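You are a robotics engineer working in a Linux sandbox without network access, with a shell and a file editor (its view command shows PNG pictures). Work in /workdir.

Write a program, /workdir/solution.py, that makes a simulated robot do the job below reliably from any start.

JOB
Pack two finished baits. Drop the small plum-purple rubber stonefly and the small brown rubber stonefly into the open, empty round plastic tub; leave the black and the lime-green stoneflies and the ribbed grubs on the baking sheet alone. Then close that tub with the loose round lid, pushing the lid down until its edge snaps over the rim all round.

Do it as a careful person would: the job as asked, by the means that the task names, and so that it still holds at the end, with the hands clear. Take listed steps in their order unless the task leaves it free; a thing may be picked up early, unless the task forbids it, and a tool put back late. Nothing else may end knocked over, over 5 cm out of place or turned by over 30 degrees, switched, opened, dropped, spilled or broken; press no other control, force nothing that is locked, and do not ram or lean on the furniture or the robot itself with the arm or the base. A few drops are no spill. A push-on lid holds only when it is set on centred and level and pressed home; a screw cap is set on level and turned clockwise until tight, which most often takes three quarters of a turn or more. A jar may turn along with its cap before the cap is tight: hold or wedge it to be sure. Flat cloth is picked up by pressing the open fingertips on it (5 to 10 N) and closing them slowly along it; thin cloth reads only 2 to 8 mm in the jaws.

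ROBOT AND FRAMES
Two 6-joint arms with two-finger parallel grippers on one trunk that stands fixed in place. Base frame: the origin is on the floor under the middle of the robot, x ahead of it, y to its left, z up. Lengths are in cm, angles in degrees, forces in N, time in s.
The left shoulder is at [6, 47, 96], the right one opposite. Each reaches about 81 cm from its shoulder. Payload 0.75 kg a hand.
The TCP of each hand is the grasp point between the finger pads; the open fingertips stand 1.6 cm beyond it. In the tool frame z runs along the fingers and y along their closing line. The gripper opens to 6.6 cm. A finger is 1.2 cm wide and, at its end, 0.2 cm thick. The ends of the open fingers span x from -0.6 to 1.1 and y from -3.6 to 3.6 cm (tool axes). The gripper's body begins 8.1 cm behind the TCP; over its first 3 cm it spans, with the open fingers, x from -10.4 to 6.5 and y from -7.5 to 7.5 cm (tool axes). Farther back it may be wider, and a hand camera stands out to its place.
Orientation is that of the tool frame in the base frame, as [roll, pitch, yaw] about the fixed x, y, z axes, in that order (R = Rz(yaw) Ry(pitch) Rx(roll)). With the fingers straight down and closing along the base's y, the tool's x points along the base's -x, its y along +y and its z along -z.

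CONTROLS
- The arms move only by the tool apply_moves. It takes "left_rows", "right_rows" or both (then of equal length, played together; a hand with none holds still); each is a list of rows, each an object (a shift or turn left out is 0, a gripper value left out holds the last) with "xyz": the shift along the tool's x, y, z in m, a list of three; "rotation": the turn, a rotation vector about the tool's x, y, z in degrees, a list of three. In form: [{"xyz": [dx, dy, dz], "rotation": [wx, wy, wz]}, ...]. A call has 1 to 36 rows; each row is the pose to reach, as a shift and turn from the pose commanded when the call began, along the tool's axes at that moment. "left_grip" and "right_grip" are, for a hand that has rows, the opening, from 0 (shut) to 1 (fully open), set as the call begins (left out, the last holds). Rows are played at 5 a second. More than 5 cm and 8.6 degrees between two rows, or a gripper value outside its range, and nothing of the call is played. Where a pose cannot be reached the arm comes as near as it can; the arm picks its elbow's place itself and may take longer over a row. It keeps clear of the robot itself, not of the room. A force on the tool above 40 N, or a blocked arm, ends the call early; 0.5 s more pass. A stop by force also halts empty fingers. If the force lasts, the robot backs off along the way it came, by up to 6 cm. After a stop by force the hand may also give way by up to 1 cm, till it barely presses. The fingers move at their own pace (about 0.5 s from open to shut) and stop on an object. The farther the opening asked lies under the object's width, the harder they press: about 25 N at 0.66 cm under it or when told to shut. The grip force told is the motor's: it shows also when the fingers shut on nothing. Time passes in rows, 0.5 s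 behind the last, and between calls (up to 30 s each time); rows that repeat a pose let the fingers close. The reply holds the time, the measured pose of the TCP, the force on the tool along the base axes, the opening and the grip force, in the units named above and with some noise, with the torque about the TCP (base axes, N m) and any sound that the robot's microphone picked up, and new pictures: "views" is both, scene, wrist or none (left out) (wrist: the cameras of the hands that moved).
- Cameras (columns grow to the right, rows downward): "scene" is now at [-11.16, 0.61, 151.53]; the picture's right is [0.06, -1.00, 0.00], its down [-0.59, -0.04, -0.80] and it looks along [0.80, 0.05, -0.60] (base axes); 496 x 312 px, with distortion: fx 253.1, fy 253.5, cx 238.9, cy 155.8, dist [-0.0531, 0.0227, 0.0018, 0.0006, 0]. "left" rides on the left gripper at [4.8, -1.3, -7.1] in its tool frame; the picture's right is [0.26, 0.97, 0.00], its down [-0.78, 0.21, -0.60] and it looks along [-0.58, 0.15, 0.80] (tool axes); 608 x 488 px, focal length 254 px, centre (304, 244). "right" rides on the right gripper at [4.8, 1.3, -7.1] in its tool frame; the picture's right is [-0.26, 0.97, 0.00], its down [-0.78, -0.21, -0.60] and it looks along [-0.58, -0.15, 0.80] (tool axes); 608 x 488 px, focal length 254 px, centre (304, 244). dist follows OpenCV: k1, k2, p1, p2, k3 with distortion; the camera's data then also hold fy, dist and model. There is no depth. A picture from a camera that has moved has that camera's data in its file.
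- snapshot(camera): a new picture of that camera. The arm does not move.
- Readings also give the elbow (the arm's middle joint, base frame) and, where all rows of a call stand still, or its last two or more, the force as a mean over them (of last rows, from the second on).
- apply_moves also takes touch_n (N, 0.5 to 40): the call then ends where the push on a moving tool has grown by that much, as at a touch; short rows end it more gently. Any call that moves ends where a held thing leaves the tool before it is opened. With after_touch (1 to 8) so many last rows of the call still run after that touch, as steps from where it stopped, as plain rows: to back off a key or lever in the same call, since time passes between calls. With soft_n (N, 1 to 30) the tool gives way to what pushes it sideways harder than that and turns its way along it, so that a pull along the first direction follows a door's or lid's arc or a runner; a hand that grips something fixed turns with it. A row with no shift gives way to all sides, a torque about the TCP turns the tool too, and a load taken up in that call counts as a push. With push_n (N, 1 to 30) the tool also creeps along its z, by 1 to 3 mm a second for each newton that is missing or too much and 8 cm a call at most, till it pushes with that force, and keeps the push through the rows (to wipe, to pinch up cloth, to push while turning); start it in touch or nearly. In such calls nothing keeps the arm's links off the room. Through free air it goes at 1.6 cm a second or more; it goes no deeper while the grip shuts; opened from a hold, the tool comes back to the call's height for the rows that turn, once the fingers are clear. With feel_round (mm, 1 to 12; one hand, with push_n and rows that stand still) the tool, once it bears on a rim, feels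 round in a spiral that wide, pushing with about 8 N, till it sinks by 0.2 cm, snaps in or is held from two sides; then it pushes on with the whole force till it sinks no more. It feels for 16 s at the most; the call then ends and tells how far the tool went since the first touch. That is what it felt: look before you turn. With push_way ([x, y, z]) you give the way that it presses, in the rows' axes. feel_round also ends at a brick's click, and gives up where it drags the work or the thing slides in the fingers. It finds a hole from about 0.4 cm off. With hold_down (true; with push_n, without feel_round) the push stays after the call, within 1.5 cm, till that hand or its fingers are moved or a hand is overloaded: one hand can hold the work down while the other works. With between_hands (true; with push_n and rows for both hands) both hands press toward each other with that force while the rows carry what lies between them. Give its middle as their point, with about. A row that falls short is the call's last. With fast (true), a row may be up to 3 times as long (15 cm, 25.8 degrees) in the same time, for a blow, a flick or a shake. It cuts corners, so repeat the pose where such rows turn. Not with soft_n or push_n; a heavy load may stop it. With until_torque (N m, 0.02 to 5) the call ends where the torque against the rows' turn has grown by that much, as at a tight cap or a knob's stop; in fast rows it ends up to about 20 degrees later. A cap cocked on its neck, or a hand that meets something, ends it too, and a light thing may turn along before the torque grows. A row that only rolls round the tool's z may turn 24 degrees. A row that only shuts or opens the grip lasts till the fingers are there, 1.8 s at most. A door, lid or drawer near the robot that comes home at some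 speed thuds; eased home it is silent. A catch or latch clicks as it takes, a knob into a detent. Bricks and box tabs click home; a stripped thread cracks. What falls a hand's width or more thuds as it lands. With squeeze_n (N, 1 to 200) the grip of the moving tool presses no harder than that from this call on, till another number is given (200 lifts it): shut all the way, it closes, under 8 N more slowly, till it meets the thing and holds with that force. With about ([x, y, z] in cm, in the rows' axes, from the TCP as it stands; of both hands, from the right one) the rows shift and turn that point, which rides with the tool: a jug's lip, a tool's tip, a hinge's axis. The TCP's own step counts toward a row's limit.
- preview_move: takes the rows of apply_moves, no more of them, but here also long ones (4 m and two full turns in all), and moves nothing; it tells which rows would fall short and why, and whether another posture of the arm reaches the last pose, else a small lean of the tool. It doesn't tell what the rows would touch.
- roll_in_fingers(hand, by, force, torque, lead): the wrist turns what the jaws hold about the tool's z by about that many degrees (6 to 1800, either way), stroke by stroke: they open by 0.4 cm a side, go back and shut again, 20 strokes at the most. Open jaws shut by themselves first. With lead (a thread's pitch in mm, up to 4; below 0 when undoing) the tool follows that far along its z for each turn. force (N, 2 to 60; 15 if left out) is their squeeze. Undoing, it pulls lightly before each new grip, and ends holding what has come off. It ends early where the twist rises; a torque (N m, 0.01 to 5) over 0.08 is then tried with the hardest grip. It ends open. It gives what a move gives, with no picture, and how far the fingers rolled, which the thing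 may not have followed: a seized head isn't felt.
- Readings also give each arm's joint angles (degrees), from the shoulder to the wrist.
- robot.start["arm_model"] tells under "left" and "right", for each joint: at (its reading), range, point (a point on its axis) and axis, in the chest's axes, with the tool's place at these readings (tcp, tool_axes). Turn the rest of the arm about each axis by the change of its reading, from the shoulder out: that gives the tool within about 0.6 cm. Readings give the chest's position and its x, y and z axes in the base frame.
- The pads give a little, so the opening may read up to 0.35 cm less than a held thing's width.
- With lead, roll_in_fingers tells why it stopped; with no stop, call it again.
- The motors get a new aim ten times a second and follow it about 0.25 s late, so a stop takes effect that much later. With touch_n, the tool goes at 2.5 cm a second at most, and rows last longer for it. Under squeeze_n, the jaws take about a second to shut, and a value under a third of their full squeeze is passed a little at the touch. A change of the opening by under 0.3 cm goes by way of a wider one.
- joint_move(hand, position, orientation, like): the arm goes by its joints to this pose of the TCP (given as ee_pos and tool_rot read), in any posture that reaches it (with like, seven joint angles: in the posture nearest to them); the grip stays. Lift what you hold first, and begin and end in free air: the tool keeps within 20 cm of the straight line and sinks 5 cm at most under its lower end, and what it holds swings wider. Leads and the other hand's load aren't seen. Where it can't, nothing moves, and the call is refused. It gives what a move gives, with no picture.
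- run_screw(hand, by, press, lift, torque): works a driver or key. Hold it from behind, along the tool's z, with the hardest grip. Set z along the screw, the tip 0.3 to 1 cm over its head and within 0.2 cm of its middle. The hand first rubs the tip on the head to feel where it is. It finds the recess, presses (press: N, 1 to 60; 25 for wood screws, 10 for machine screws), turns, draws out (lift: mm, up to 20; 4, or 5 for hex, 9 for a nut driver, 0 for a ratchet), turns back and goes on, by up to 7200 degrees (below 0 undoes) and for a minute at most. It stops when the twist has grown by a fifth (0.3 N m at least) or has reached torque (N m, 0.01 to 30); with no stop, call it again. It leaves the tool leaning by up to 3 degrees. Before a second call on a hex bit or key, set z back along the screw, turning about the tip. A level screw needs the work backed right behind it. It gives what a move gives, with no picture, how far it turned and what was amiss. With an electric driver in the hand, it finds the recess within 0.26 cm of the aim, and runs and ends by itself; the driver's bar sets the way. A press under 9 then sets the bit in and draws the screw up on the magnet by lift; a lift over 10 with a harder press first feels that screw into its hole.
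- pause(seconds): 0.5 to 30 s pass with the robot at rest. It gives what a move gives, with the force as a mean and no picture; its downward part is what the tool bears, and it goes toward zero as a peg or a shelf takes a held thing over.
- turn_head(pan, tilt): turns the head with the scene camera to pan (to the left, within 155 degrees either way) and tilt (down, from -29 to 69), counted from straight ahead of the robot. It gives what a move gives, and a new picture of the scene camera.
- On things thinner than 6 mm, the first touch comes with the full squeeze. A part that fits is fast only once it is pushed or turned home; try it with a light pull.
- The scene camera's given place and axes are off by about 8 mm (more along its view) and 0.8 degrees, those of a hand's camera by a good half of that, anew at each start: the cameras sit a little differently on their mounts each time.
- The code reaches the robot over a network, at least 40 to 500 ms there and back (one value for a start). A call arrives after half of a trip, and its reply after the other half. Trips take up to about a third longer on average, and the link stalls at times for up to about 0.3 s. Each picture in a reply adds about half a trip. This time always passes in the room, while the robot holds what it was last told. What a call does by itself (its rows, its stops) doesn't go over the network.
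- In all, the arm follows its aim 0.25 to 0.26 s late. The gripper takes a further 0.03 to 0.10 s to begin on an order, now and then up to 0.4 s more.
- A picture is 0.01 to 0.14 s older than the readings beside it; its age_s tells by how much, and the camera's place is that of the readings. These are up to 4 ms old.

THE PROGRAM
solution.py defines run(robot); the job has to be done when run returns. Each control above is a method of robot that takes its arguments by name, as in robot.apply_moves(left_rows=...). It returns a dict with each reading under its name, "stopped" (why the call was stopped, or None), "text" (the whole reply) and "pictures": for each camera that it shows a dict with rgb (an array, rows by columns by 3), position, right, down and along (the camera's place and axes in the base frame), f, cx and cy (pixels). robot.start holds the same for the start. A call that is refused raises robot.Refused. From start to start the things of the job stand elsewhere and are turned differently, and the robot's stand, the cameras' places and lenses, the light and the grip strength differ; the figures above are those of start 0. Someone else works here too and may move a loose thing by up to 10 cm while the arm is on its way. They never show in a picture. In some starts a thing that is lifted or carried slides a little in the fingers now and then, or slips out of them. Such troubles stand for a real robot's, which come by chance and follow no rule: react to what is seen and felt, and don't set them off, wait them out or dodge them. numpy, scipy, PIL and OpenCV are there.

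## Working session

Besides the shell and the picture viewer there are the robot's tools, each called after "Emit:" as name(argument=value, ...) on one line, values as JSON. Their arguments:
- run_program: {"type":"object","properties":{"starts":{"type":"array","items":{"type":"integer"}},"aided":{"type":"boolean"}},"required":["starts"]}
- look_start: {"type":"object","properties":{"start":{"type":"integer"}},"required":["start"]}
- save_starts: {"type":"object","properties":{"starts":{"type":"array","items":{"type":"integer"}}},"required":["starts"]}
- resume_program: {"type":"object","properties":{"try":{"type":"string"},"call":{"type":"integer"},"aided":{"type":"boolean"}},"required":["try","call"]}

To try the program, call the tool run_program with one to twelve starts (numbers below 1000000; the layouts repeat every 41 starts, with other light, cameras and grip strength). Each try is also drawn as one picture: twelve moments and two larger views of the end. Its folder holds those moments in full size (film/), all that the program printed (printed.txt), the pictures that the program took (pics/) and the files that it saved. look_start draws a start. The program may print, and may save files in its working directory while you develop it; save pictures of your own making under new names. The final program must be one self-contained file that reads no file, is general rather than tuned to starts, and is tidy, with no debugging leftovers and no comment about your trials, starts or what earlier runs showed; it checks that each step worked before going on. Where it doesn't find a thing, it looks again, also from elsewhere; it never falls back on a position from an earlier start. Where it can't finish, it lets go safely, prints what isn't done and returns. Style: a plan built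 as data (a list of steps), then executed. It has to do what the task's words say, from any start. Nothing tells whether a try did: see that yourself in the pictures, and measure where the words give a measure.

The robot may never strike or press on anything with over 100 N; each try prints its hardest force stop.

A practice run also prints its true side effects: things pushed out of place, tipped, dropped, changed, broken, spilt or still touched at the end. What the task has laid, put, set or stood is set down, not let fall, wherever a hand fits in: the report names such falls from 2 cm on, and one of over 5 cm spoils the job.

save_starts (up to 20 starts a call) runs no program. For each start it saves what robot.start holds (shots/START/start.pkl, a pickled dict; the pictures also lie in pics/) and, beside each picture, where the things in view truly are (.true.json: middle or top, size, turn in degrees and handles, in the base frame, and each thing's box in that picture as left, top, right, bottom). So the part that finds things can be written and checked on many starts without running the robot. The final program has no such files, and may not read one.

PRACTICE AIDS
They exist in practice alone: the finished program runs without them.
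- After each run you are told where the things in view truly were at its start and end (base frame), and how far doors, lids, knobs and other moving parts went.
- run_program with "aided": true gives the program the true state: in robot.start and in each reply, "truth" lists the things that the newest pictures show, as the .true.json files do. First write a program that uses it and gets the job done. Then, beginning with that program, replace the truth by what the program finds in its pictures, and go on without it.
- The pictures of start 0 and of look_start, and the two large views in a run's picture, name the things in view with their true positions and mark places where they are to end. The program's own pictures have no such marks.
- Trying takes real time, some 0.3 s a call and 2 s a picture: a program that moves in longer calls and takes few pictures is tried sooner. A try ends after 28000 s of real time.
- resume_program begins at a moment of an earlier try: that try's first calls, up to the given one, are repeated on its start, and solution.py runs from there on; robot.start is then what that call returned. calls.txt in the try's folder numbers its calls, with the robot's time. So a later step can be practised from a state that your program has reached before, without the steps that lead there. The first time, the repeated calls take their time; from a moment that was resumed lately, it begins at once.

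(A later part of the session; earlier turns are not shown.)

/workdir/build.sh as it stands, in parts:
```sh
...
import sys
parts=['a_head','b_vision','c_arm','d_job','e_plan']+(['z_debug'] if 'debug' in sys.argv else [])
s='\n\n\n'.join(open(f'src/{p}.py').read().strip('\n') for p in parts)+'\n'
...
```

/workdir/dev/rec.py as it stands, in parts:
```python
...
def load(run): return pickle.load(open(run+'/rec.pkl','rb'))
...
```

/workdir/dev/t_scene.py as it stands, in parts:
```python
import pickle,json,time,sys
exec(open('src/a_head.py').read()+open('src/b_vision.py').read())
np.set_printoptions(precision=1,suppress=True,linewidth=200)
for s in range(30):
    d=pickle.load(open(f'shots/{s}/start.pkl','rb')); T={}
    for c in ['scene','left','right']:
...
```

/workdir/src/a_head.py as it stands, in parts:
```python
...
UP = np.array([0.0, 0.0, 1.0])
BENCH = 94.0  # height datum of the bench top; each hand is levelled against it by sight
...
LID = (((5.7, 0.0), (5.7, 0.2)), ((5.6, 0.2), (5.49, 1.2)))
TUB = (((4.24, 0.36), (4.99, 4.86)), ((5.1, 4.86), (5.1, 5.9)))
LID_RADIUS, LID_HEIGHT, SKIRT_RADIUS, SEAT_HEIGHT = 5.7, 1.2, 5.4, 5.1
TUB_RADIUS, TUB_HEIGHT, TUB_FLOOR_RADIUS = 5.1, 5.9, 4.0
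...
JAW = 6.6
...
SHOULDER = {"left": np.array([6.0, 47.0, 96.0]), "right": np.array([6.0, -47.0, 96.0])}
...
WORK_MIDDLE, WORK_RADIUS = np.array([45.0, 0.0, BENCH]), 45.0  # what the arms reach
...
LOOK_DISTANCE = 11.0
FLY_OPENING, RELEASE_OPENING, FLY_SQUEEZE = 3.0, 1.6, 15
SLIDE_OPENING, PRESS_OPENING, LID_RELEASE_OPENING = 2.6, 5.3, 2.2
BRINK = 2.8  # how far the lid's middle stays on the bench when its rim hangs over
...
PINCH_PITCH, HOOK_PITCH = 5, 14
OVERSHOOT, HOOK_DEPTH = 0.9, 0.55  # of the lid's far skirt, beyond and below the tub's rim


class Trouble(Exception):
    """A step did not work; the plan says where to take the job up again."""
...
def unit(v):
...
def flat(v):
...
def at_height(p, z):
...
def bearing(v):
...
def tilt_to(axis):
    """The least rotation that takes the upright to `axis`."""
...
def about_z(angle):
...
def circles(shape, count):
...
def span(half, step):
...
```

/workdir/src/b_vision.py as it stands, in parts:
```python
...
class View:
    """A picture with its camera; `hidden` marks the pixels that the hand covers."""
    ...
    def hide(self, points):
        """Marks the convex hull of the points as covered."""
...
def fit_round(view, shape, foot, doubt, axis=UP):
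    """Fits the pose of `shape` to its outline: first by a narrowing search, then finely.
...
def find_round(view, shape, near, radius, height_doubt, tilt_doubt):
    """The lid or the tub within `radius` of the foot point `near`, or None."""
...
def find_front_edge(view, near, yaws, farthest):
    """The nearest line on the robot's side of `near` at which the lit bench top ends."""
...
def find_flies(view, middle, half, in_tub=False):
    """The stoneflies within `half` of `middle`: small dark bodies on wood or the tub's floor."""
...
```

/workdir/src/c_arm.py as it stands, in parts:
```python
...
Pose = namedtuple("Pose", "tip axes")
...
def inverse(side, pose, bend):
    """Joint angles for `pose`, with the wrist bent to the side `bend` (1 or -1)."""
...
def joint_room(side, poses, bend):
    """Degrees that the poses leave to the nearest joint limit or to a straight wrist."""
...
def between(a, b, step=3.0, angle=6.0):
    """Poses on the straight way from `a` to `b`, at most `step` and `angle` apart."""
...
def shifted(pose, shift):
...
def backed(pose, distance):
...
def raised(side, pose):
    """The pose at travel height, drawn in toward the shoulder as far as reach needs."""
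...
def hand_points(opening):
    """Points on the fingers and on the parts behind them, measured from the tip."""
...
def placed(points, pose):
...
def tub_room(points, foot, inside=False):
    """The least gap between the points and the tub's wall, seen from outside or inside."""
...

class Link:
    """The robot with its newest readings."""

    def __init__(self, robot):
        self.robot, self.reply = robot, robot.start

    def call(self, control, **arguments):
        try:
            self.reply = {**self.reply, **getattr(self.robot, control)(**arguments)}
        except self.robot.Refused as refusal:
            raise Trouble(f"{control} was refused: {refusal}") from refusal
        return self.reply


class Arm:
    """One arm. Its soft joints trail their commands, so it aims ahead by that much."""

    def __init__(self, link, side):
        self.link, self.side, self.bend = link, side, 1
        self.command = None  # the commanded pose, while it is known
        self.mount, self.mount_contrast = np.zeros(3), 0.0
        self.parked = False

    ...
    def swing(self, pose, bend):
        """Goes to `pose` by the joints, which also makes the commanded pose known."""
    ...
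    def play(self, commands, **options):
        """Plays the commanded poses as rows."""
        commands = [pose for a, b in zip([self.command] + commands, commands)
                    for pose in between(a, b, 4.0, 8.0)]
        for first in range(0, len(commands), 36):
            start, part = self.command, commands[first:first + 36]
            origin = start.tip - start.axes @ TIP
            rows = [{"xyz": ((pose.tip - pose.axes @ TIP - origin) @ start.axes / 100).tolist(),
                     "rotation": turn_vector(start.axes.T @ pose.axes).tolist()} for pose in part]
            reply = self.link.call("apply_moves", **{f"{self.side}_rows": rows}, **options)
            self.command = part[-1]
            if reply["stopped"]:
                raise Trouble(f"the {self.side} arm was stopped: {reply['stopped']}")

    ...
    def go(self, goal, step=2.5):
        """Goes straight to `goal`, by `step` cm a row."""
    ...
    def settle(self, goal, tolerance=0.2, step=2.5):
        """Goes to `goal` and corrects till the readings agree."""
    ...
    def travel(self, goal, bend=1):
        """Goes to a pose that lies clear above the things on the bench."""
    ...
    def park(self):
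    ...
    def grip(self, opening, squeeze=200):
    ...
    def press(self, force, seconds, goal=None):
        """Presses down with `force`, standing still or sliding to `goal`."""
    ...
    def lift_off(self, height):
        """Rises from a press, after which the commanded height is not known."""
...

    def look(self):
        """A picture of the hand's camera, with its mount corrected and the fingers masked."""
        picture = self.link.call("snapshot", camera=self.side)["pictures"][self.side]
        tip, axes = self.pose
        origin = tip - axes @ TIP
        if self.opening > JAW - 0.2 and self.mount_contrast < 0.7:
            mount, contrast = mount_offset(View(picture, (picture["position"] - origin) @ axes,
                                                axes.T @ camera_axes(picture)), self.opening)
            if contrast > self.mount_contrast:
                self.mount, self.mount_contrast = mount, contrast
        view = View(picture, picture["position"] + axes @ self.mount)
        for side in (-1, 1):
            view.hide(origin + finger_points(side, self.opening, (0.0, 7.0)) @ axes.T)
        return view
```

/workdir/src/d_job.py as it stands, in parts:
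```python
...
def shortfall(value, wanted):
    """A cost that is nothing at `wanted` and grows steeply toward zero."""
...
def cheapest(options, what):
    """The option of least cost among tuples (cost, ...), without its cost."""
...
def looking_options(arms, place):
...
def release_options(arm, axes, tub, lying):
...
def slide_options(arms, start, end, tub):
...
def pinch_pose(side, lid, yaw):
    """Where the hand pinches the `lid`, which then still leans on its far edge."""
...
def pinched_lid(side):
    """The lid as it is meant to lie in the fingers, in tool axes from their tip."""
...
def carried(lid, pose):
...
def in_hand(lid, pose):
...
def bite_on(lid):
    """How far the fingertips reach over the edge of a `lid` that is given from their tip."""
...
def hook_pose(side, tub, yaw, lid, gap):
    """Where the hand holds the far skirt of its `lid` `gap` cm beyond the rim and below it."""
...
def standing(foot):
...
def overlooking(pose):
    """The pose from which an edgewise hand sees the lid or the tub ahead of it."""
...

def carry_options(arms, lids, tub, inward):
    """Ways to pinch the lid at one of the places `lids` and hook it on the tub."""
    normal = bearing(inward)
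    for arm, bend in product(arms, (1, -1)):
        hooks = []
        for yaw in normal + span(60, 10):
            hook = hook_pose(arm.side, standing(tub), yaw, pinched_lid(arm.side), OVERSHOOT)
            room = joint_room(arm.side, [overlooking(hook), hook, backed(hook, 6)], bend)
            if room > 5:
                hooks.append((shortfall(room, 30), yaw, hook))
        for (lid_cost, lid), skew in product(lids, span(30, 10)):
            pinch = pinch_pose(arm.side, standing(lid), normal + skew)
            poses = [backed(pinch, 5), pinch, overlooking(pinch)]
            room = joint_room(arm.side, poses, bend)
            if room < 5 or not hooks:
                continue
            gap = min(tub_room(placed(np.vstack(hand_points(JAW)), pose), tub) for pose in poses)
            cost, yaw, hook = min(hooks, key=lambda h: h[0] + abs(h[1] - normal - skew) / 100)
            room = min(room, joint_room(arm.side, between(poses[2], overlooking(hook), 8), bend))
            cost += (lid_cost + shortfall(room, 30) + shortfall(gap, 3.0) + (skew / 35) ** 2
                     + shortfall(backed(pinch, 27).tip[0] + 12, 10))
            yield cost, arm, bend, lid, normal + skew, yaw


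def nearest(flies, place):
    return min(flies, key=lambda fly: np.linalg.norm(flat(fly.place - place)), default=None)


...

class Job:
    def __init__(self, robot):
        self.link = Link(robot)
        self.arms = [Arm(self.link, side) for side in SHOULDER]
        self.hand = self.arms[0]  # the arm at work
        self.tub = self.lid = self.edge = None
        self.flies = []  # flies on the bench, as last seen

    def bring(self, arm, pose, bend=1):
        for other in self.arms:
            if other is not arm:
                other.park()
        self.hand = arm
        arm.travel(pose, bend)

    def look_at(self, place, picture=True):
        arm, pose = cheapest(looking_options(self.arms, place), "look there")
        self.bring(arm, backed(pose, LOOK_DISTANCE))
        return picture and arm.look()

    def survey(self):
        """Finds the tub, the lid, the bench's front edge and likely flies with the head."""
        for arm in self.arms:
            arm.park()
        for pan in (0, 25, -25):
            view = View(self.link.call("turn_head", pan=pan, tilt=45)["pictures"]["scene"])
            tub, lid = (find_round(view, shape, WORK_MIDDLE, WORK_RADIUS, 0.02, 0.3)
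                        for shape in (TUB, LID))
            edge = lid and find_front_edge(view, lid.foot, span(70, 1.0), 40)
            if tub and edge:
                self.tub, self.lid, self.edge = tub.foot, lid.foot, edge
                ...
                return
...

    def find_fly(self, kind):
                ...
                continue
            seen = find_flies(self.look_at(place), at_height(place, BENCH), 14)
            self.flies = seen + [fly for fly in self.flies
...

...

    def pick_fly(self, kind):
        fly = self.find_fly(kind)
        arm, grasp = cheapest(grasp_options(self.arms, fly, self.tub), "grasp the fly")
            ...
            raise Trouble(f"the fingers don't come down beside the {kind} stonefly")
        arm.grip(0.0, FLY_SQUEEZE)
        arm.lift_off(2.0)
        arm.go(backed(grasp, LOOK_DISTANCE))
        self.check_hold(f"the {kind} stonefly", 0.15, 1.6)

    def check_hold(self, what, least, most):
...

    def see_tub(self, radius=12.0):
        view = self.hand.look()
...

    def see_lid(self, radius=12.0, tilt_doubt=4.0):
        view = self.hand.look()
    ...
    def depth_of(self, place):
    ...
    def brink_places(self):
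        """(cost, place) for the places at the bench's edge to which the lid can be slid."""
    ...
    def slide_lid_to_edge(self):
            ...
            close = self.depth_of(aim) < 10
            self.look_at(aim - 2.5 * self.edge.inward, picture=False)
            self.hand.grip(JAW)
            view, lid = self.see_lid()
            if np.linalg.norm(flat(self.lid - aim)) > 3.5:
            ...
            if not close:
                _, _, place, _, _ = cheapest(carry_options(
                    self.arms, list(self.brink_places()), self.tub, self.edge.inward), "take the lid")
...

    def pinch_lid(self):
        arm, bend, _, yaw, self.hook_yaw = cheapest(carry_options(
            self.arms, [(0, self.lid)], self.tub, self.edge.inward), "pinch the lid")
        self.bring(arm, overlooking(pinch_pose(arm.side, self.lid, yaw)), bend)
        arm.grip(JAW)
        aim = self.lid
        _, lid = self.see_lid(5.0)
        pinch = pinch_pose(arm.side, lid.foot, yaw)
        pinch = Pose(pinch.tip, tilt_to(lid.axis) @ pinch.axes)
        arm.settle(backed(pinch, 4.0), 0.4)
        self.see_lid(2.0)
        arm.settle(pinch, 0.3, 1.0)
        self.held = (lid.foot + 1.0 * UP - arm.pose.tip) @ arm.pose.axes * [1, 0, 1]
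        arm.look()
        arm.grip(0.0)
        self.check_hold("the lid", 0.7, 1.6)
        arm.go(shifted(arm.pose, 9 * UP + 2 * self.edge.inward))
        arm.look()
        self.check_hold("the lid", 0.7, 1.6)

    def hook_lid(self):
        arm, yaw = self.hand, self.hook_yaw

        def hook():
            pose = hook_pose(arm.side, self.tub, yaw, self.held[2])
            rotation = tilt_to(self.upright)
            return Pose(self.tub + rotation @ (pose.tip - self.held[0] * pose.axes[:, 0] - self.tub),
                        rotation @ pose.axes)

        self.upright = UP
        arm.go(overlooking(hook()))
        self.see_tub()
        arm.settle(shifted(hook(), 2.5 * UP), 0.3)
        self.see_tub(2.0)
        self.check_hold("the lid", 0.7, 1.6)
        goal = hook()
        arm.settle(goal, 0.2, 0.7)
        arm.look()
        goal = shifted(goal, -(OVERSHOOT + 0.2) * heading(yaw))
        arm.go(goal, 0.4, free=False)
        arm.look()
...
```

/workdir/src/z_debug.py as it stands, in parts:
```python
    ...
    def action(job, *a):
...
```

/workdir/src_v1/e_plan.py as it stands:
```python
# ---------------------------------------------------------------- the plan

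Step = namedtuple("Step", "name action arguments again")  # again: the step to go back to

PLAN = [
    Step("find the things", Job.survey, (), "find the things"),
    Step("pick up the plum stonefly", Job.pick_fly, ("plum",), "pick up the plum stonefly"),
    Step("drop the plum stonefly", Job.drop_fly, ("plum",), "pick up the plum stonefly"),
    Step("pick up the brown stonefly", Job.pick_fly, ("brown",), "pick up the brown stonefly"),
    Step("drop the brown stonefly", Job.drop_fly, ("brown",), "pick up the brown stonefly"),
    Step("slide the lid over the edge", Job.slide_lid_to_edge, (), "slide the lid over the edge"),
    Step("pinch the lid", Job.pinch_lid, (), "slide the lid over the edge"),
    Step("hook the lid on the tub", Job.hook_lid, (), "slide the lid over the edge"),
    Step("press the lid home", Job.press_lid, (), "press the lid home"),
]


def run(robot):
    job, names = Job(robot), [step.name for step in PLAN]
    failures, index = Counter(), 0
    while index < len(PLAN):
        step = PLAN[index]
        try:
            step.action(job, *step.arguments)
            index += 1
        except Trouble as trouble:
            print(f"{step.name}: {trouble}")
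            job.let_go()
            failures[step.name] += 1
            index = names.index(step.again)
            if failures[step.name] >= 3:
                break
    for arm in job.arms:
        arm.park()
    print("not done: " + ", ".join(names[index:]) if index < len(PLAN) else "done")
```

```bash
cd /workdir && cp -r src src_v2 && python3 - <<'E'
import re
p='src/d_job.py'; s=open(p).read()

# hook options split out
old=s[s.index('def carry_options'):s.index('def nearest(')]
new='''def hook_options(side, bend, tub, yaw):
    """(cost, yaw) for the headings near `yaw` along which the lid can be hooked on the tub."""
    for aside in span(70, 10):
        hook = hook_pose(side, standing(tub), yaw + aside, pinched_lid(side), OVERSHOOT)
        room = joint_room(side, [overlooking(hook), hook, backed(hook, 6)], bend)
        if room > 5:
            yield shortfall(room, 30) + abs(aside) / 100, yaw + aside


def carry_options(arms, lids, tub, inward):
    """Ways to pinch the lid at one of the places `lids` and take it to the tub."""
    points = np.vstack(hand_points(JAW))
    for arm, bend, skew in product(arms, (1, -1), span(30, 10)):
        yaw = bearing(inward) + skew
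        hook_cost, hook_yaw = min(hook_options(arm.side, bend, tub, yaw), default=(None, None))
        if hook_yaw is None:
            continue
        hook = hook_pose(arm.side, standing(tub), hook_yaw, pinched_lid(arm.side), OVERSHOOT)
        for lid_cost, lid in lids:
            pinch = pinch_pose(arm.side, standing(lid), yaw)
            poses = [backed(pinch, 5), pinch, overlooking(pinch)]
            room = joint_room(arm.side, poses + between(poses[2], overlooking(hook), 8, 15), bend)
            if room > 5:
                gap = min(tub_room(placed(points, pose), tub) for pose in poses)
                yield (hook_cost + lid_cost + shortfall(room, 30) + shortfall(gap, 3.0)
                       + (skew / 35) ** 2 + shortfall(backed(pinch, 27).tip[0] + 12, 10),
                       arm, bend, lid, yaw)


'''
s=s.replace(old,new)

old=s[s.index('class Job:'):s.index('    def survey(self)')]
new='''class Job:
    def __init__(self, robot):
        self.link = Link(robot)
        self.arms = [Arm(self.link, side) for side in SHOULDER]
        self.hand = self.arms[0]  # the arm at work
        self.tub = self.lid = self.edge = None  # as last seen
        self.flies, self.packed = [], []  # as last seen, on the bench and in the tub
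        self.taken_at = None  # where the working hand took what it holds
        self.held = None  # the lid, as it lies in the fingers

    def bring(self, arm, pose, bend=1):
        """Takes `arm` to `pose` with open jaws, once the other one is out of the way."""
        for other in self.arms:
            if other is not arm:
                other.park()
        self.hand = arm
        arm.travel(pose, bend)
        if arm.opening < JAW - 0.2:
            arm.grip(JAW)

    def hover_over(self, place):
        arm, pose = cheapest(looking_options(self.arms, place), "look there")
        self.bring(arm, backed(pose, LOOK_DISTANCE))
        return arm

'''
s=s.replace(old,new)
s=s.replace('find_flies(self.look_at(place), at_height','find_flies(self.hover_over(place).look(), at_height')
s=s.replace('''    def pick_fly(self, kind):
        fly =''','''    def is_packed(self, kind):
        return any(fly.kind == kind for fly in self.packed)

    def pick_fly(self, kind):
        if self.is_packed(kind):
            return
        fly =''')
s=s.replace('''        arm.grip(0.0, FLY_SQUEEZE)
''','''        arm.grip(0.0, FLY_SQUEEZE)
        self.taken_at = shifted(arm.pose, 0.5 * UP)
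''')
old=s[s.index('    def see_tub(self'):s.index('    def see_lid(self')]
new='''    def see_tub(self, view):
        tub = find_round(view, TUB, self.tub, 12.0, 1.0, 4.0)
        if tub is None:
            raise Trouble("the tub is no longer where it was")
        self.tub = tub.foot
        return tub

    def look_into_tub(self):
        """Stands the working hand over the tub and sees what lies in it."""
        for _ in range(3):
            aim = self.tub
            _, pose = cheapest(looking_options([self.hand], aim + 3 * UP), "reach the tub")
            self.hand.travel(backed(pose, LOOK_DISTANCE))
            view = self.hand.look()
            if np.linalg.norm(self.see_tub(view).foot - aim) < 3.0:
                self.packed = find_flies(view, self.tub, 6, in_tub=True)
                return
        raise Trouble("the tub does not stay in its place")

    def inspect_tub(self):
        self.hover_over(self.tub + 3 * UP)
        self.look_into_tub()

    def drop_fly(self, kind):
        if self.is_packed(kind):
            return
        arm = self.hand
        self.look_into_tub()
        above = arm.pose
        release, = cheapest(release_options(arm, above.axes, self.tub, self.packed),
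                            "reach into the tub")
        entry = Pose(at_height(release.tip, self.tub[2] + TUB_HEIGHT + 1.5), release.axes)
        arm.settle(entry, 0.3)
        arm.go(release, 1.0)
        self.check_hold(f"the {kind} stonefly", 0.15, 1.6)
        arm.grip(RELEASE_OPENING)
        self.taken_at = None
        arm.go(entry, 1.0)
        arm.go(above)
        arm.grip(JAW)
        self.flies = [fly for fly in self.flies if fly.kind != kind]
        self.look_into_tub()
        if not self.is_packed(kind):
            print("NOT SEEN IN TUB", kind)

'''
s=s.replace(old,new)
s=s.replace('''            self.look_at(aim - 2.5 * self.edge.inward, picture=False)
            self.hand.grip(JAW)
''','''            self.hover_over(aim - 2.5 * self.edge.inward)
''')
s=s.replace("_, _, place, _, _ = cheapest","_, _, place, _ = cheapest")
old=s[s.index('    def pinch_lid(self'):]
new='''    def pinch_lid(self):
        """Brings the open jaws round the lid's edge by sight, shuts them and lifts it."""
        aim = self.lid
        arm, bend, _, yaw = cheapest(carry_options(
            self.arms, [(0, aim)], self.tub, self.edge.inward), "pinch the lid")
        self.bring(arm, overlooking(pinch_pose(arm.side, standing(aim), yaw)), bend)
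        _, lid = self.see_lid()
        if np.linalg.norm(flat(lid.foot - aim)) > 3.0:
            raise Trouble("the lid has been moved")
        arm.settle(backed(pinch_pose(arm.side, lid, yaw), 3.0), 0.4)
        for _ in range(6):
            lid = fit_round(arm.look(), LID, lid.foot, (0.4, 0.4, 3.0), lid.axis)
            if lid.support < 0.5:
                raise Trouble("the lid is no longer where it was")
            pinch = pinch_pose(arm.side, lid, yaw)
            error = (pinch.tip - arm.pose.tip) @ pinch.axes
            if abs(error[2]) < 0.08 and np.hypot(*error[:2]) < 0.4:
                break
            arm.go(pinch, 1.0)
        else:
            raise Trouble("the fingers don't come to rest at the lid's edge")
        arm.grip(0.0)
        self.taken_at, self.held = arm.pose, pinched_lid(arm.side)
        self.see_held_lid()
        arm.go(shifted(arm.pose, 8 * UP + 2 * self.edge.inward))

    def see_held_lid(self):
        """Sees how the lid lies in the fingers; returns the picture with the lid masked."""
        arm = self.hand
        self.check_hold("the lid", 0.7, 1.6)
        view, expected = arm.look(), carried(self.held, arm.pose)
        fingers, view.hidden = view.hidden, np.zeros_like(view.hidden)
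        lid = fit_round(view, LID, expected.foot, (0.3, 0.3, 3.0), expected.axis)
        self.held = in_hand(lid, arm.pose)
        if lid.support < 0.55 or not 0.2 < bite_on(self.held) < 0.8:
            raise Trouble("the lid does not lie well in the fingers")
        view.hidden = fingers
        view.hide(lid.foot + circles(sum(LID, ()), 30) @ tilt_to(lid.axis).T)
        return view

    def hook_lid(self):
        """Dips the lid's far skirt behind the tub's rim and draws it back against it."""
        arm = self.hand
        for _ in range(3):
            aim = self.tub
            yaw, = cheapest(hook_options(arm.side, arm.bend, aim, bearing(arm.pose.axes[:, 2])),
                            "take the lid to the tub")
            arm.go(overlooking(hook_pose(arm.side, standing(aim), yaw, self.held, OVERSHOOT)))
            tub = self.see_tub(self.see_held_lid())
            if np.linalg.norm(tub.foot - aim) < 3.0:
                break
        for gap, height, step in HOOKING:
            arm.settle(shifted(hook_pose(arm.side, tub, yaw, self.held, gap), height * UP),
                       0.25, step)
            tub = fit_round(self.see_held_lid(), TUB, tub.foot, (0.5, 0.5, 3.0), tub.axis)
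            if tub.support < 0.25:
                raise Trouble("the tub is no longer where it was")
        self.tub, self.upright = tub.foot, tub.axis

    def let_lid_down(self):
        """The lower finger, opening, lowers the lid's near edge onto the rim."""
        arm = self.hand
        pose, back = arm.pose, -unit(flat(arm.pose.axes[:, 2]))
        arm.grip(3.0)
        self.taken_at = None
        arm.grip(JAW)
        arm.go(shifted(pose, 0.2 * back - UP), 0.3)
        seat = self.tub + SEAT_HEIGHT * self.upright
        fit_round(arm.look(), LID, seat, (0.5, 0.5, 4.0), self.upright)
        arm.go(shifted(pose, 2.5 * back - 0.8 * UP), 0.5)
        arm.go(overlooking(backed(pose, 2.0)))
        view = arm.look()
        lid = fit_round(view, LID, seat, (0.7, 0.7, 4.0), self.upright)
        view.hide(lid.foot + circles(sum(LID, ()), 30) @ tilt_to(lid.axis).T)
        fit_round(view, TUB, self.tub, (0.7, 0.7, 4.0), self.upright)
        self.lid = lid.foot

    def press_lid(self):
        """Presses on two crossed diameters, and harder if the snap is not heard."""
        for _ in range(3):
            aim = self.lid
            arm = self.hover_over(aim)
            self.see_lid()
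            if np.linalg.norm(self.lid - aim) < 3.0:
                break
        axes = arm.pose.axes
        arm.grip(PRESS_OPENING)
        for count, (roll, force) in enumerate(PRESSES):
            if count >= 2 and "snap" in self.link.heard:
                break
            arm.settle(Pose(self.lid + (LID_HEIGHT + 1.3) * UP, axes @ about_z(roll)), 0.3)
            arm.press(force, 3.0)
            arm.lift_off(2.0)
        arm.go(shifted(arm.pose, 8 * UP))
        if "snap" not in self.link.heard:
            raise Trouble("the lid did not snap")

    def let_go(self):
        """Puts back what the working hand still holds, and draws the hand clear."""
        arm = self.hand
        if self.taken_at and arm.opening > 0.15:
            arm.lift_off(max(BENCH + 11 - arm.pose.tip[2], 0.0))
            arm.go(Pose(at_height(self.taken_at.tip, BENCH + 11), self.taken_at.axes))
            arm.settle(self.taken_at, 0.3, 1.0)
            arm.grip(FLY_OPENING)
        self.taken_at = None
        arm.withdraw(4.0)
        arm.go(raised(arm.side, arm.pose))
'''
s=s.replace(old,new)
open(p,'w').write(s)

p='src/c_arm.py'; s=open(p).read()
old=s[s.index('class Link:'):s.index('class Arm:')]
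new='''class Link:
    """The robot with its newest readings and all that its microphone has heard."""

    def __init__(self, robot):
        self.robot, self.reply, self.heard = robot, robot.start, ""

    def call(self, control, **arguments):
        try:
            reply = getattr(self.robot, control)(**arguments)
        except self.robot.Refused as refusal:
            raise Trouble(f"{control} was refused: {refusal}") from refusal
        self.reply = {**self.reply, **reply}
        self.heard += "".join(line for line in reply["text"].splitlines() if "heard" in line)
        return self.reply


'''
s=s.replace(old,new)
s=s.replace('''            self.command = part[-1]
            if reply["stopped"]:
''','''            self.command = self.pose if reply["stopped"] else part[-1]
            if reply["stopped"]:
''')
s=s.replace('''    def look(self):''','''    def withdraw(self, distance):
        """Backs off along the fingers, after which the commanded pose is known again."""
        self.command = self.command or self.pose
        self.play(between(self.command, backed(self.command, distance), 1.0))
        self.swing(self.pose, self.bend)

    def look(self):''')
open(p,'w').write(s)

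p='src/a_head.py'; s=open(p).read()
s=s.replace("SLIDE_OPENING, PRESS_OPENING, LID_RELEASE_OPENING = 2.6, 5.3, 2.2","SLIDE_OPENING, PRESS_OPENING = 2.6, 5.3")
s=s.replace('''below the tub's rim
''','''below the tub's rim
HOOKING = ((OVERSHOOT, 2.0, 2.5), (OVERSHOOT, 0, 0.7), (0.3, 0, 0.3), (-0.3, 0, 0.3))  # gap, height, step
PRESSES = ((0, 15), (90, 15), (45, 21))  # roll of the hand, force
''',1)
open(p,'w').write(s)

open('src/e_plan.py','w').write('''# ---------------------------------------------------------------- the plan

Step = namedtuple("Step", "name action arguments again")  # again: the step to go back to

PLAN = [
    Step("find the things", Job.survey, (), "find the things"),
    Step("look into the tub", Job.inspect_tub, (), "find the things"),
    Step("pick up the plum stonefly", Job.pick_fly, ("plum",), "find the things"),
    Step("drop the plum stonefly", Job.drop_fly, ("plum",), "find the things"),
    Step("pick up the brown stonefly", Job.pick_fly, ("brown",), "find the things"),
    Step("drop the brown stonefly", Job.drop_fly, ("brown",), "find the things"),
    Step("slide the lid over the edge", Job.slide_lid_to_edge, (), "find the things"),
    Step("pinch the lid", Job.pinch_lid, (), "find the things"),
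    Step("hook the lid on the tub", Job.hook_lid, (), "find the things"),
    Step("let the lid down", Job.let_lid_down, (), "press the lid home"),
    Step("press the lid home", Job.press_lid, (), "press the lid home"),
]


def run(robot):
    job, names = Job(robot), [step.name for step in PLAN]
    failures, index = Counter(), 0
    while index < len(PLAN):
        step = PLAN[index]
        try:
            step.action(job, *step.arguments)
            index += 1
        except Trouble as trouble:
            print(f"{step.name}: {trouble}")
            job.let_go()
            failures[step.name] += 1
            if failures[step.name] >= 3:
                break
            index = names.index(step.again)
    for arm in job.arms:
        arm.park()
    print("not done: " + ", ".join(names[index:]) if index < len(PLAN) else "done")
''')
E
cat > dev/t_plan.py <<'E'
import pickle,sys,time,json
exec(''.join(open('src/'+f+'.py').read()+'\n' for f in('a_head','b_vision','c_arm','d_job')))
np.set_printoptions(precision=1,suppress=True,linewidth=200)
class R: pass
for s in map(int,sys.argv[1:]):
    r=R(); r.start=pickle.load(open(f'shots/{s}/start.pkl','rb')); J=Job(r)
    v=View(r.start['pictures']['scene'])
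    tub,lid=(find_round(v,sh,WORK_MIDDLE,WORK_RADIUS,0.02,0.3) for sh in (TUB,LID))
    J.tub,J.lid=tub.foot,lid.foot; J.edge=find_front_edge(v,lid.foot,span(70,1.0),40)
    t=time.time(); o=min(carry_options(J.arms,list(J.brink_places()),J.tub,J.edge.inward),key=lambda o:o[0]); hy=min(hook_options(o[1].side,o[2],J.tub,o[4]))[1]
    st=J.lid-2*J.edge.inward+1.2*UP; arm=cheapest(looking_options(J.arms,J.lid-2.5*J.edge.inward),'')[0]
    so=min(slide_options([arm],st,st+o[3]+4.5*J.edge.inward-J.lid,J.tub),key=lambda o:o[0]); S=o[1].side
    print(s,J.tub[:2],J.lid[:2],'d%.1f'%J.depth_of(J.lid),'cost %.1f'%o[0],S[0],o[2],o[3][:2],o[4],hy,inverse(S,pinch_pose(S,standing(o[3]),o[4]),o[2]).round(),inverse(S,hook_pose(S,standing(J.tub),hy,pinched_lid(S),0.9),o[2]).round(),'| %s %.1f lean %.0f'%(arm.side[0],so[0],np.degrees(np.arccos(-so[2].axes[2,2]))),'%.1fs'%(time.time()-t))
E
python3 dev/t_plan.py $(seq 0 29) | sed -e 's/  */ /g; s/\[ /[/g; s/\. / /g'; ./build.sh debug
```

```text
0 [46.4 1.4] [69.5 -9 ] d16.2 cost 0.3 r 1 [60.2 -18.7] 56.0 76.0 [9 29 108 121 58 -54.] [35 20 99 102 41 -28.] | r 4.0 lean 50 0.9s
1 [32.2 14.4] [41.9 -4.8] d16.1 cost 1.1 r -1 [28.6 -0.8] 30.0 30.0 [90 20 126 68 -70 59.] [84 32 80 92 -52 16.] | r 0.0 lean 5 1.0s
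2 [41.5 8.3] [45.1 -9.1] d15.7 cost 0.7 l -1 [32.2 -9.4] -19.0 -19.0 [-89 39 88 -81 -71 -38.] [-68 5 122 -76 -49 -36.] | r 0.0 lean 5 1.0s
3 [38.9 8.8] [41.1 -4.5] d15.7 cost 1.0 l -1 [28.2 -8.5] -30.0 -20.0 [-91 31 104 -72 -66 -47.] [-72 2 125 -78 -51 -37.] | r 0.0 lean 5 1.0s
4 [32.2 14 ] [41.3 -4.9] d16.7 cost 1.2 r -1 [27.4 -0.9] 30.0 30.0 [93 20 126 69 -71 58.] [84 31 81 91 -52 17.] | r 0.0 lean 5 1.0s
5 [37.6 5.6] [43.4 -9.3] d17.1 cost 0.8 l -1 [29.1 -9.3] -30.0 -20.0 [-90 32 102 -72 -65 -47.] [-76 6 120 -81 -54 -34.] | r 0.0 lean 5 1.0s
6 [42.5 8.9] [41 -4.6] d15.8 cost 0.9 l -1 [28 -4.6] -30.0 -20.0 [-91 26 114 -71 -68 -52.] [-66 4 123 -73 -46 -38.] | r 0.0 lean 5 1.0s
7 [45 -7.9] [52 -25.7] d16.6 cost 2.7 r -1 [38.2 -21.7] 0.0 10.0 [77 12 141 81 -80 63.] [67 12 111 84 -55 31.] | r 0.0 lean 0 0.9s
8 [51.6 0.2] [53.2 -16.6] d16.8 cost 0.8 l -1 [39.3 -8.4] -21.0 -21.0 [-79 37 92 -73 -62 -42.] [-59 23 95 -77 -38 -27.] | r 0.1 lean 5 1.0s
9 [41.7 13.5] [48.1 -9.1] d17.1 cost 0.5 l -1 [33.8 -9.1] -20.0 -10.0 [-86 38 90 -79 -68 -39.] [-69 2 125 -82 -57 -35.] | r 0.2 lean 10 1.0s
10 [47.9 -10.1] [48 -30.2] d16.7 cost 2.8 l -1 [33.8 -14.5] -29.0 -29.0 [-84 41 85 -73 -59 -39.] [-66 32 79 -85 -36 -16.] | r 0.0 lean 0 1.0s
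11 [36.7 10.8] [41.9 -4.8] d16.0 cost 1.1 l -1 [28.7 -4.8] -30.0 -10.0 [-90 26 113 -70 -67 -52.] [-79 4 123 -89 -65 -34.] | r 0.0 lean 5 1.1s
12 [40.9 10.7] [43.9 -5.1] d17.4 cost 1.0 l -1 [29.3 -5.1] -30.0 -10.0 [-89 27 112 -69 -66 -52.] [-72 6 120 -85 -59 -34.] | r 0.2 lean 10 1.0s
13 [31.9 -8 ] [39.8 -24.4] d15.7 cost 3.0 l -1 [26.9 -20.4] -30.0 -30.0 [-92 50 66 -82 -63 -27.] [-84 20 98 -86 -52 -26.] | r 0.0 lean 0 0.9s
14 [31.6 10.2] [39 -5.7] d15.7 cost 1.2 l -1 [26.1 -5.4] -31.0 -21.0 [-94 27 112 -72 -69 -51.] [-85 -4 132 -85 -61 -36.] | r 0.0 lean 5 1.0s
15 [45.7 9.7] [47.9 -10.7] d16.8 cost 0.5 l -1 [33.9 -10.7] -20.0 -20.0 [-86 40 85 -80 -68 -37.] [-60 5 121 -69 -42 -39.] | r 0.0 lean 5 1.0s
16 [41.8 15.9] [50.1 -0.4] d17.0 cost 0.5 r -1 [35.9 -0.6] 21.0 31.0 [82 25 116 70 -68 54.] [74 38 69 93 -41 9.] | l 1.6 lean 25 0.9s
17 [42.4 9.7] [41.8 -8 ] d16.1 cost 0.9 l -1 [28.5 -8 ] -30.0 -20.0 [-90 30 105 -72 -66 -48.] [-65 2 125 -73 -46 -38.] | r 0.0 lean 5 1.0s
18 [38.7 -1.9] [48.9 -19.9] d17.0 cost 1.3 l -1 [34.6 -16.1] -29.0 -29.0 [-84 43 79 -74 -58 -36.] [-73 13 109 -76 -44 -33.] | r 0.0 lean 0 1.1s
19 [43.5 11.2] [45.3 -6 ] d17.6 cost 0.9 l -1 [30.4 -9.7] -21.0 -11.0 [-90 38 90 -81 -71 -39.] [-67 6 120 -81 -54 -34.] | r 0.2 lean 10 0.9s
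20 [31.3 10.9] [43.3 -4.1] d16.9 cost 1.1 l -1 [29.2 -4.1] -30.0 -20.0 [-89 25 115 -69 -67 -53.] [-86 -4 133 -86 -63 -36.] | r 0.2 lean 10 0.8s
21 [36.5 -4.2] [43.2 -25.2] d17.0 cost 1.9 l -1 [28.9 -17.5] -29.0 -29.0 [-90 45 76 -79 -63 -32.] [-77 16 105 -80 -47 -30.] | r 0.0 lean 0 0.9s
22 [34 14.] [44 -0.2] d17.2 cost 0.9 r -1 [29.6 0.1] 29.0 29.0 [89 21 123 68 -69 57.] [83 32 79 92 -51 16.] | l 0.5 lean 15 0.8s
23 [41 -7.6] [43.5 -24.4] d17.1 cost 1.7 l -1 [29.1 -16.6] -29.0 -29.0 [-90 44 79 -78 -63 -34.] [-72 24 93 -82 -42 -24.] | r 0.0 lean 0 1.0s
24 [47.4 -6.8] [44.9 -24.6] d16.7 cost 1.7 l -1 [30.8 -12.8] -29.0 -29.0 [-88 38 91 -74 -63 -41.] [-65 26 89 -79 -35 -23.] | r 0.0 lean 0 1.0s
25 [34.2 12.1] [40.8 -4.1] d16.0 cost 1.2 r -1 [27.6 -0.1] 30.0 30.0 [92 20 125 69 -70 57.] [82 28 86 88 -50 19.] | r 0.0 lean 5 0.9s
26 [40.2 -1.6] [47.8 -20.3] d16.9 cost 1.2 l -1 [33.7 -16.3] -30.0 -30.0 [-84 43 80 -73 -58 -36.] [-70 13 109 -73 -41 -34.] | r 0.0 lean 0 0.7s
27 [36.7 7.2] [48.1 -9.7] d17.0 cost 0.4 l -1 [33.9 -9.7] -20.0 -20.0 [-86 39 89 -79 -68 -38.] [-77 3 123 -81 -55 -35.] | r 0.2 lean 10 0.8s
28 [36.8 -4.3] [43.2 -23.3] d16.4 cost 1.9 l -1 [29.6 -15.3] -30.0 -30.0 [-89 41 84 -75 -62 -37.] [-76 16 105 -79 -46 -30.] | r 0.0 lean 0 0.9s
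29 [44.6 6.3] [47 -9.2] d16.1 cost 0.4 l -1 [33.7 -9.2] -20.0 -20.0 [-86 38 90 -79 -68 -39.] [-64 9 116 -74 -45 -35.] | r 0.1 lean 5 0.9s
```

Emit:
run_program(starts=[2,7], aided=true)

```text
start 2: the program ran to its end; ended at 309 s after 175 calls; force stops 0; side effects: none; picture: runs/022_start2/film.png
truly, at the start (base frame, cm): plum stonefly middle [52.5, 27.0, 94.3], turned 27.0 degrees; bait tub middle [43.7, 7.9, 97.0], turned 99.0 degrees; brown stonefly middle [42.5, 29.9, 94.3], turned -133.0 degrees; tool drawer middle [48.6, -37.4, 83.5], slid to 0.0 (shut 0.0, open 30.0); jug cap middle [66.9, 12.0, 101.2], turned -90.0 degrees; tub lid middle [47.0, -10.0, 94.6], turned -90.0 degrees; hook drawer middle [48.6, 5.4, 83.5], slid to 0.0 (shut 0.0, open 30.0); tub lid middle [67.9, 9.7, 99.9], turned -90.0 degrees
truly, at the end (base frame, cm): plum stonefly middle [52.5, 27.0, 94.3], turned 27.0 degrees; bait tub middle [42.8, 8.3, 97.0], turned 97.0 degrees; tool drawer middle [48.6, -37.4, 83.5], slid to 0.0 (shut 0.0, open 30.0); tub lid middle [42.8, 8.3, 99.6], turned -92.0 degrees
truly, parts that move: tool drawer slides from 0 (shut) to 300 (open) mm: 0 at the start, 0 to 0 on the way, 0 at the end; hook drawer slides from 0 (shut) to 300 (open) mm: 0 at the start, 0 to 0 on the way, 0 at the end
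pick up the brown stonefly: the brown stonefly is not in the fingers
press the lid home: the left arm can't reach there
done

start 7: the program ran to its end; ended at 183 s after 84 calls; force stops 0; side effects: none; picture: runs/022_start7/film.png
truly, at the start (base frame, cm): plum stonefly middle [44.5, 4.1, 94.3], turned -81.0 degrees; bait tub middle [45.3, -7.5, 97.0], turned -44.0 degrees; brown stonefly middle [49.1, 8.0, 94.3], turned 47.0 degrees; tub lid middle [52.0, -25.0, 94.6], turned -90.0 degrees; hook drawer middle [53.6, -9.6, 83.5], slid to 0.0 (shut 0.0, open 30.0)
truly, at the end (base frame, cm): plum stonefly middle [44.5, 4.1, 94.3], turned -81.0 degrees; bait tub middle [45.3, -7.5, 97.0], turned -44.0 degrees; brown stonefly middle [61.1, 13.4, 94.3], turned -43.0 degrees; tub lid middle [52.0, -25.0, 94.6], turned -90.0 degrees; tool drawer middle [53.6, -52.4, 83.5], slid to 0.0 (shut 0.0, open 30.0)
truly, parts that move: hook drawer slides from 0 (shut) to 300 (open) mm: 0 at the start, 0 to 0 on the way, 0 at the end; tool drawer slides from 0 (shut) to 300 (open) mm: 0 at the start, 0 to 0 on the way, 0 at the end
pick up the brown stonefly: the brown stonefly has been moved
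pick up the brown stonefly: the brown stonefly is not in the fingers
pick up the brown stonefly: the brown stonefly is not in the fingers
not done: pick up the brown stonefly, drop the brown stonefly, slide the lid over the edge, pinch the lid, hook the lid on the tub, let the lid down, press the lid home
```

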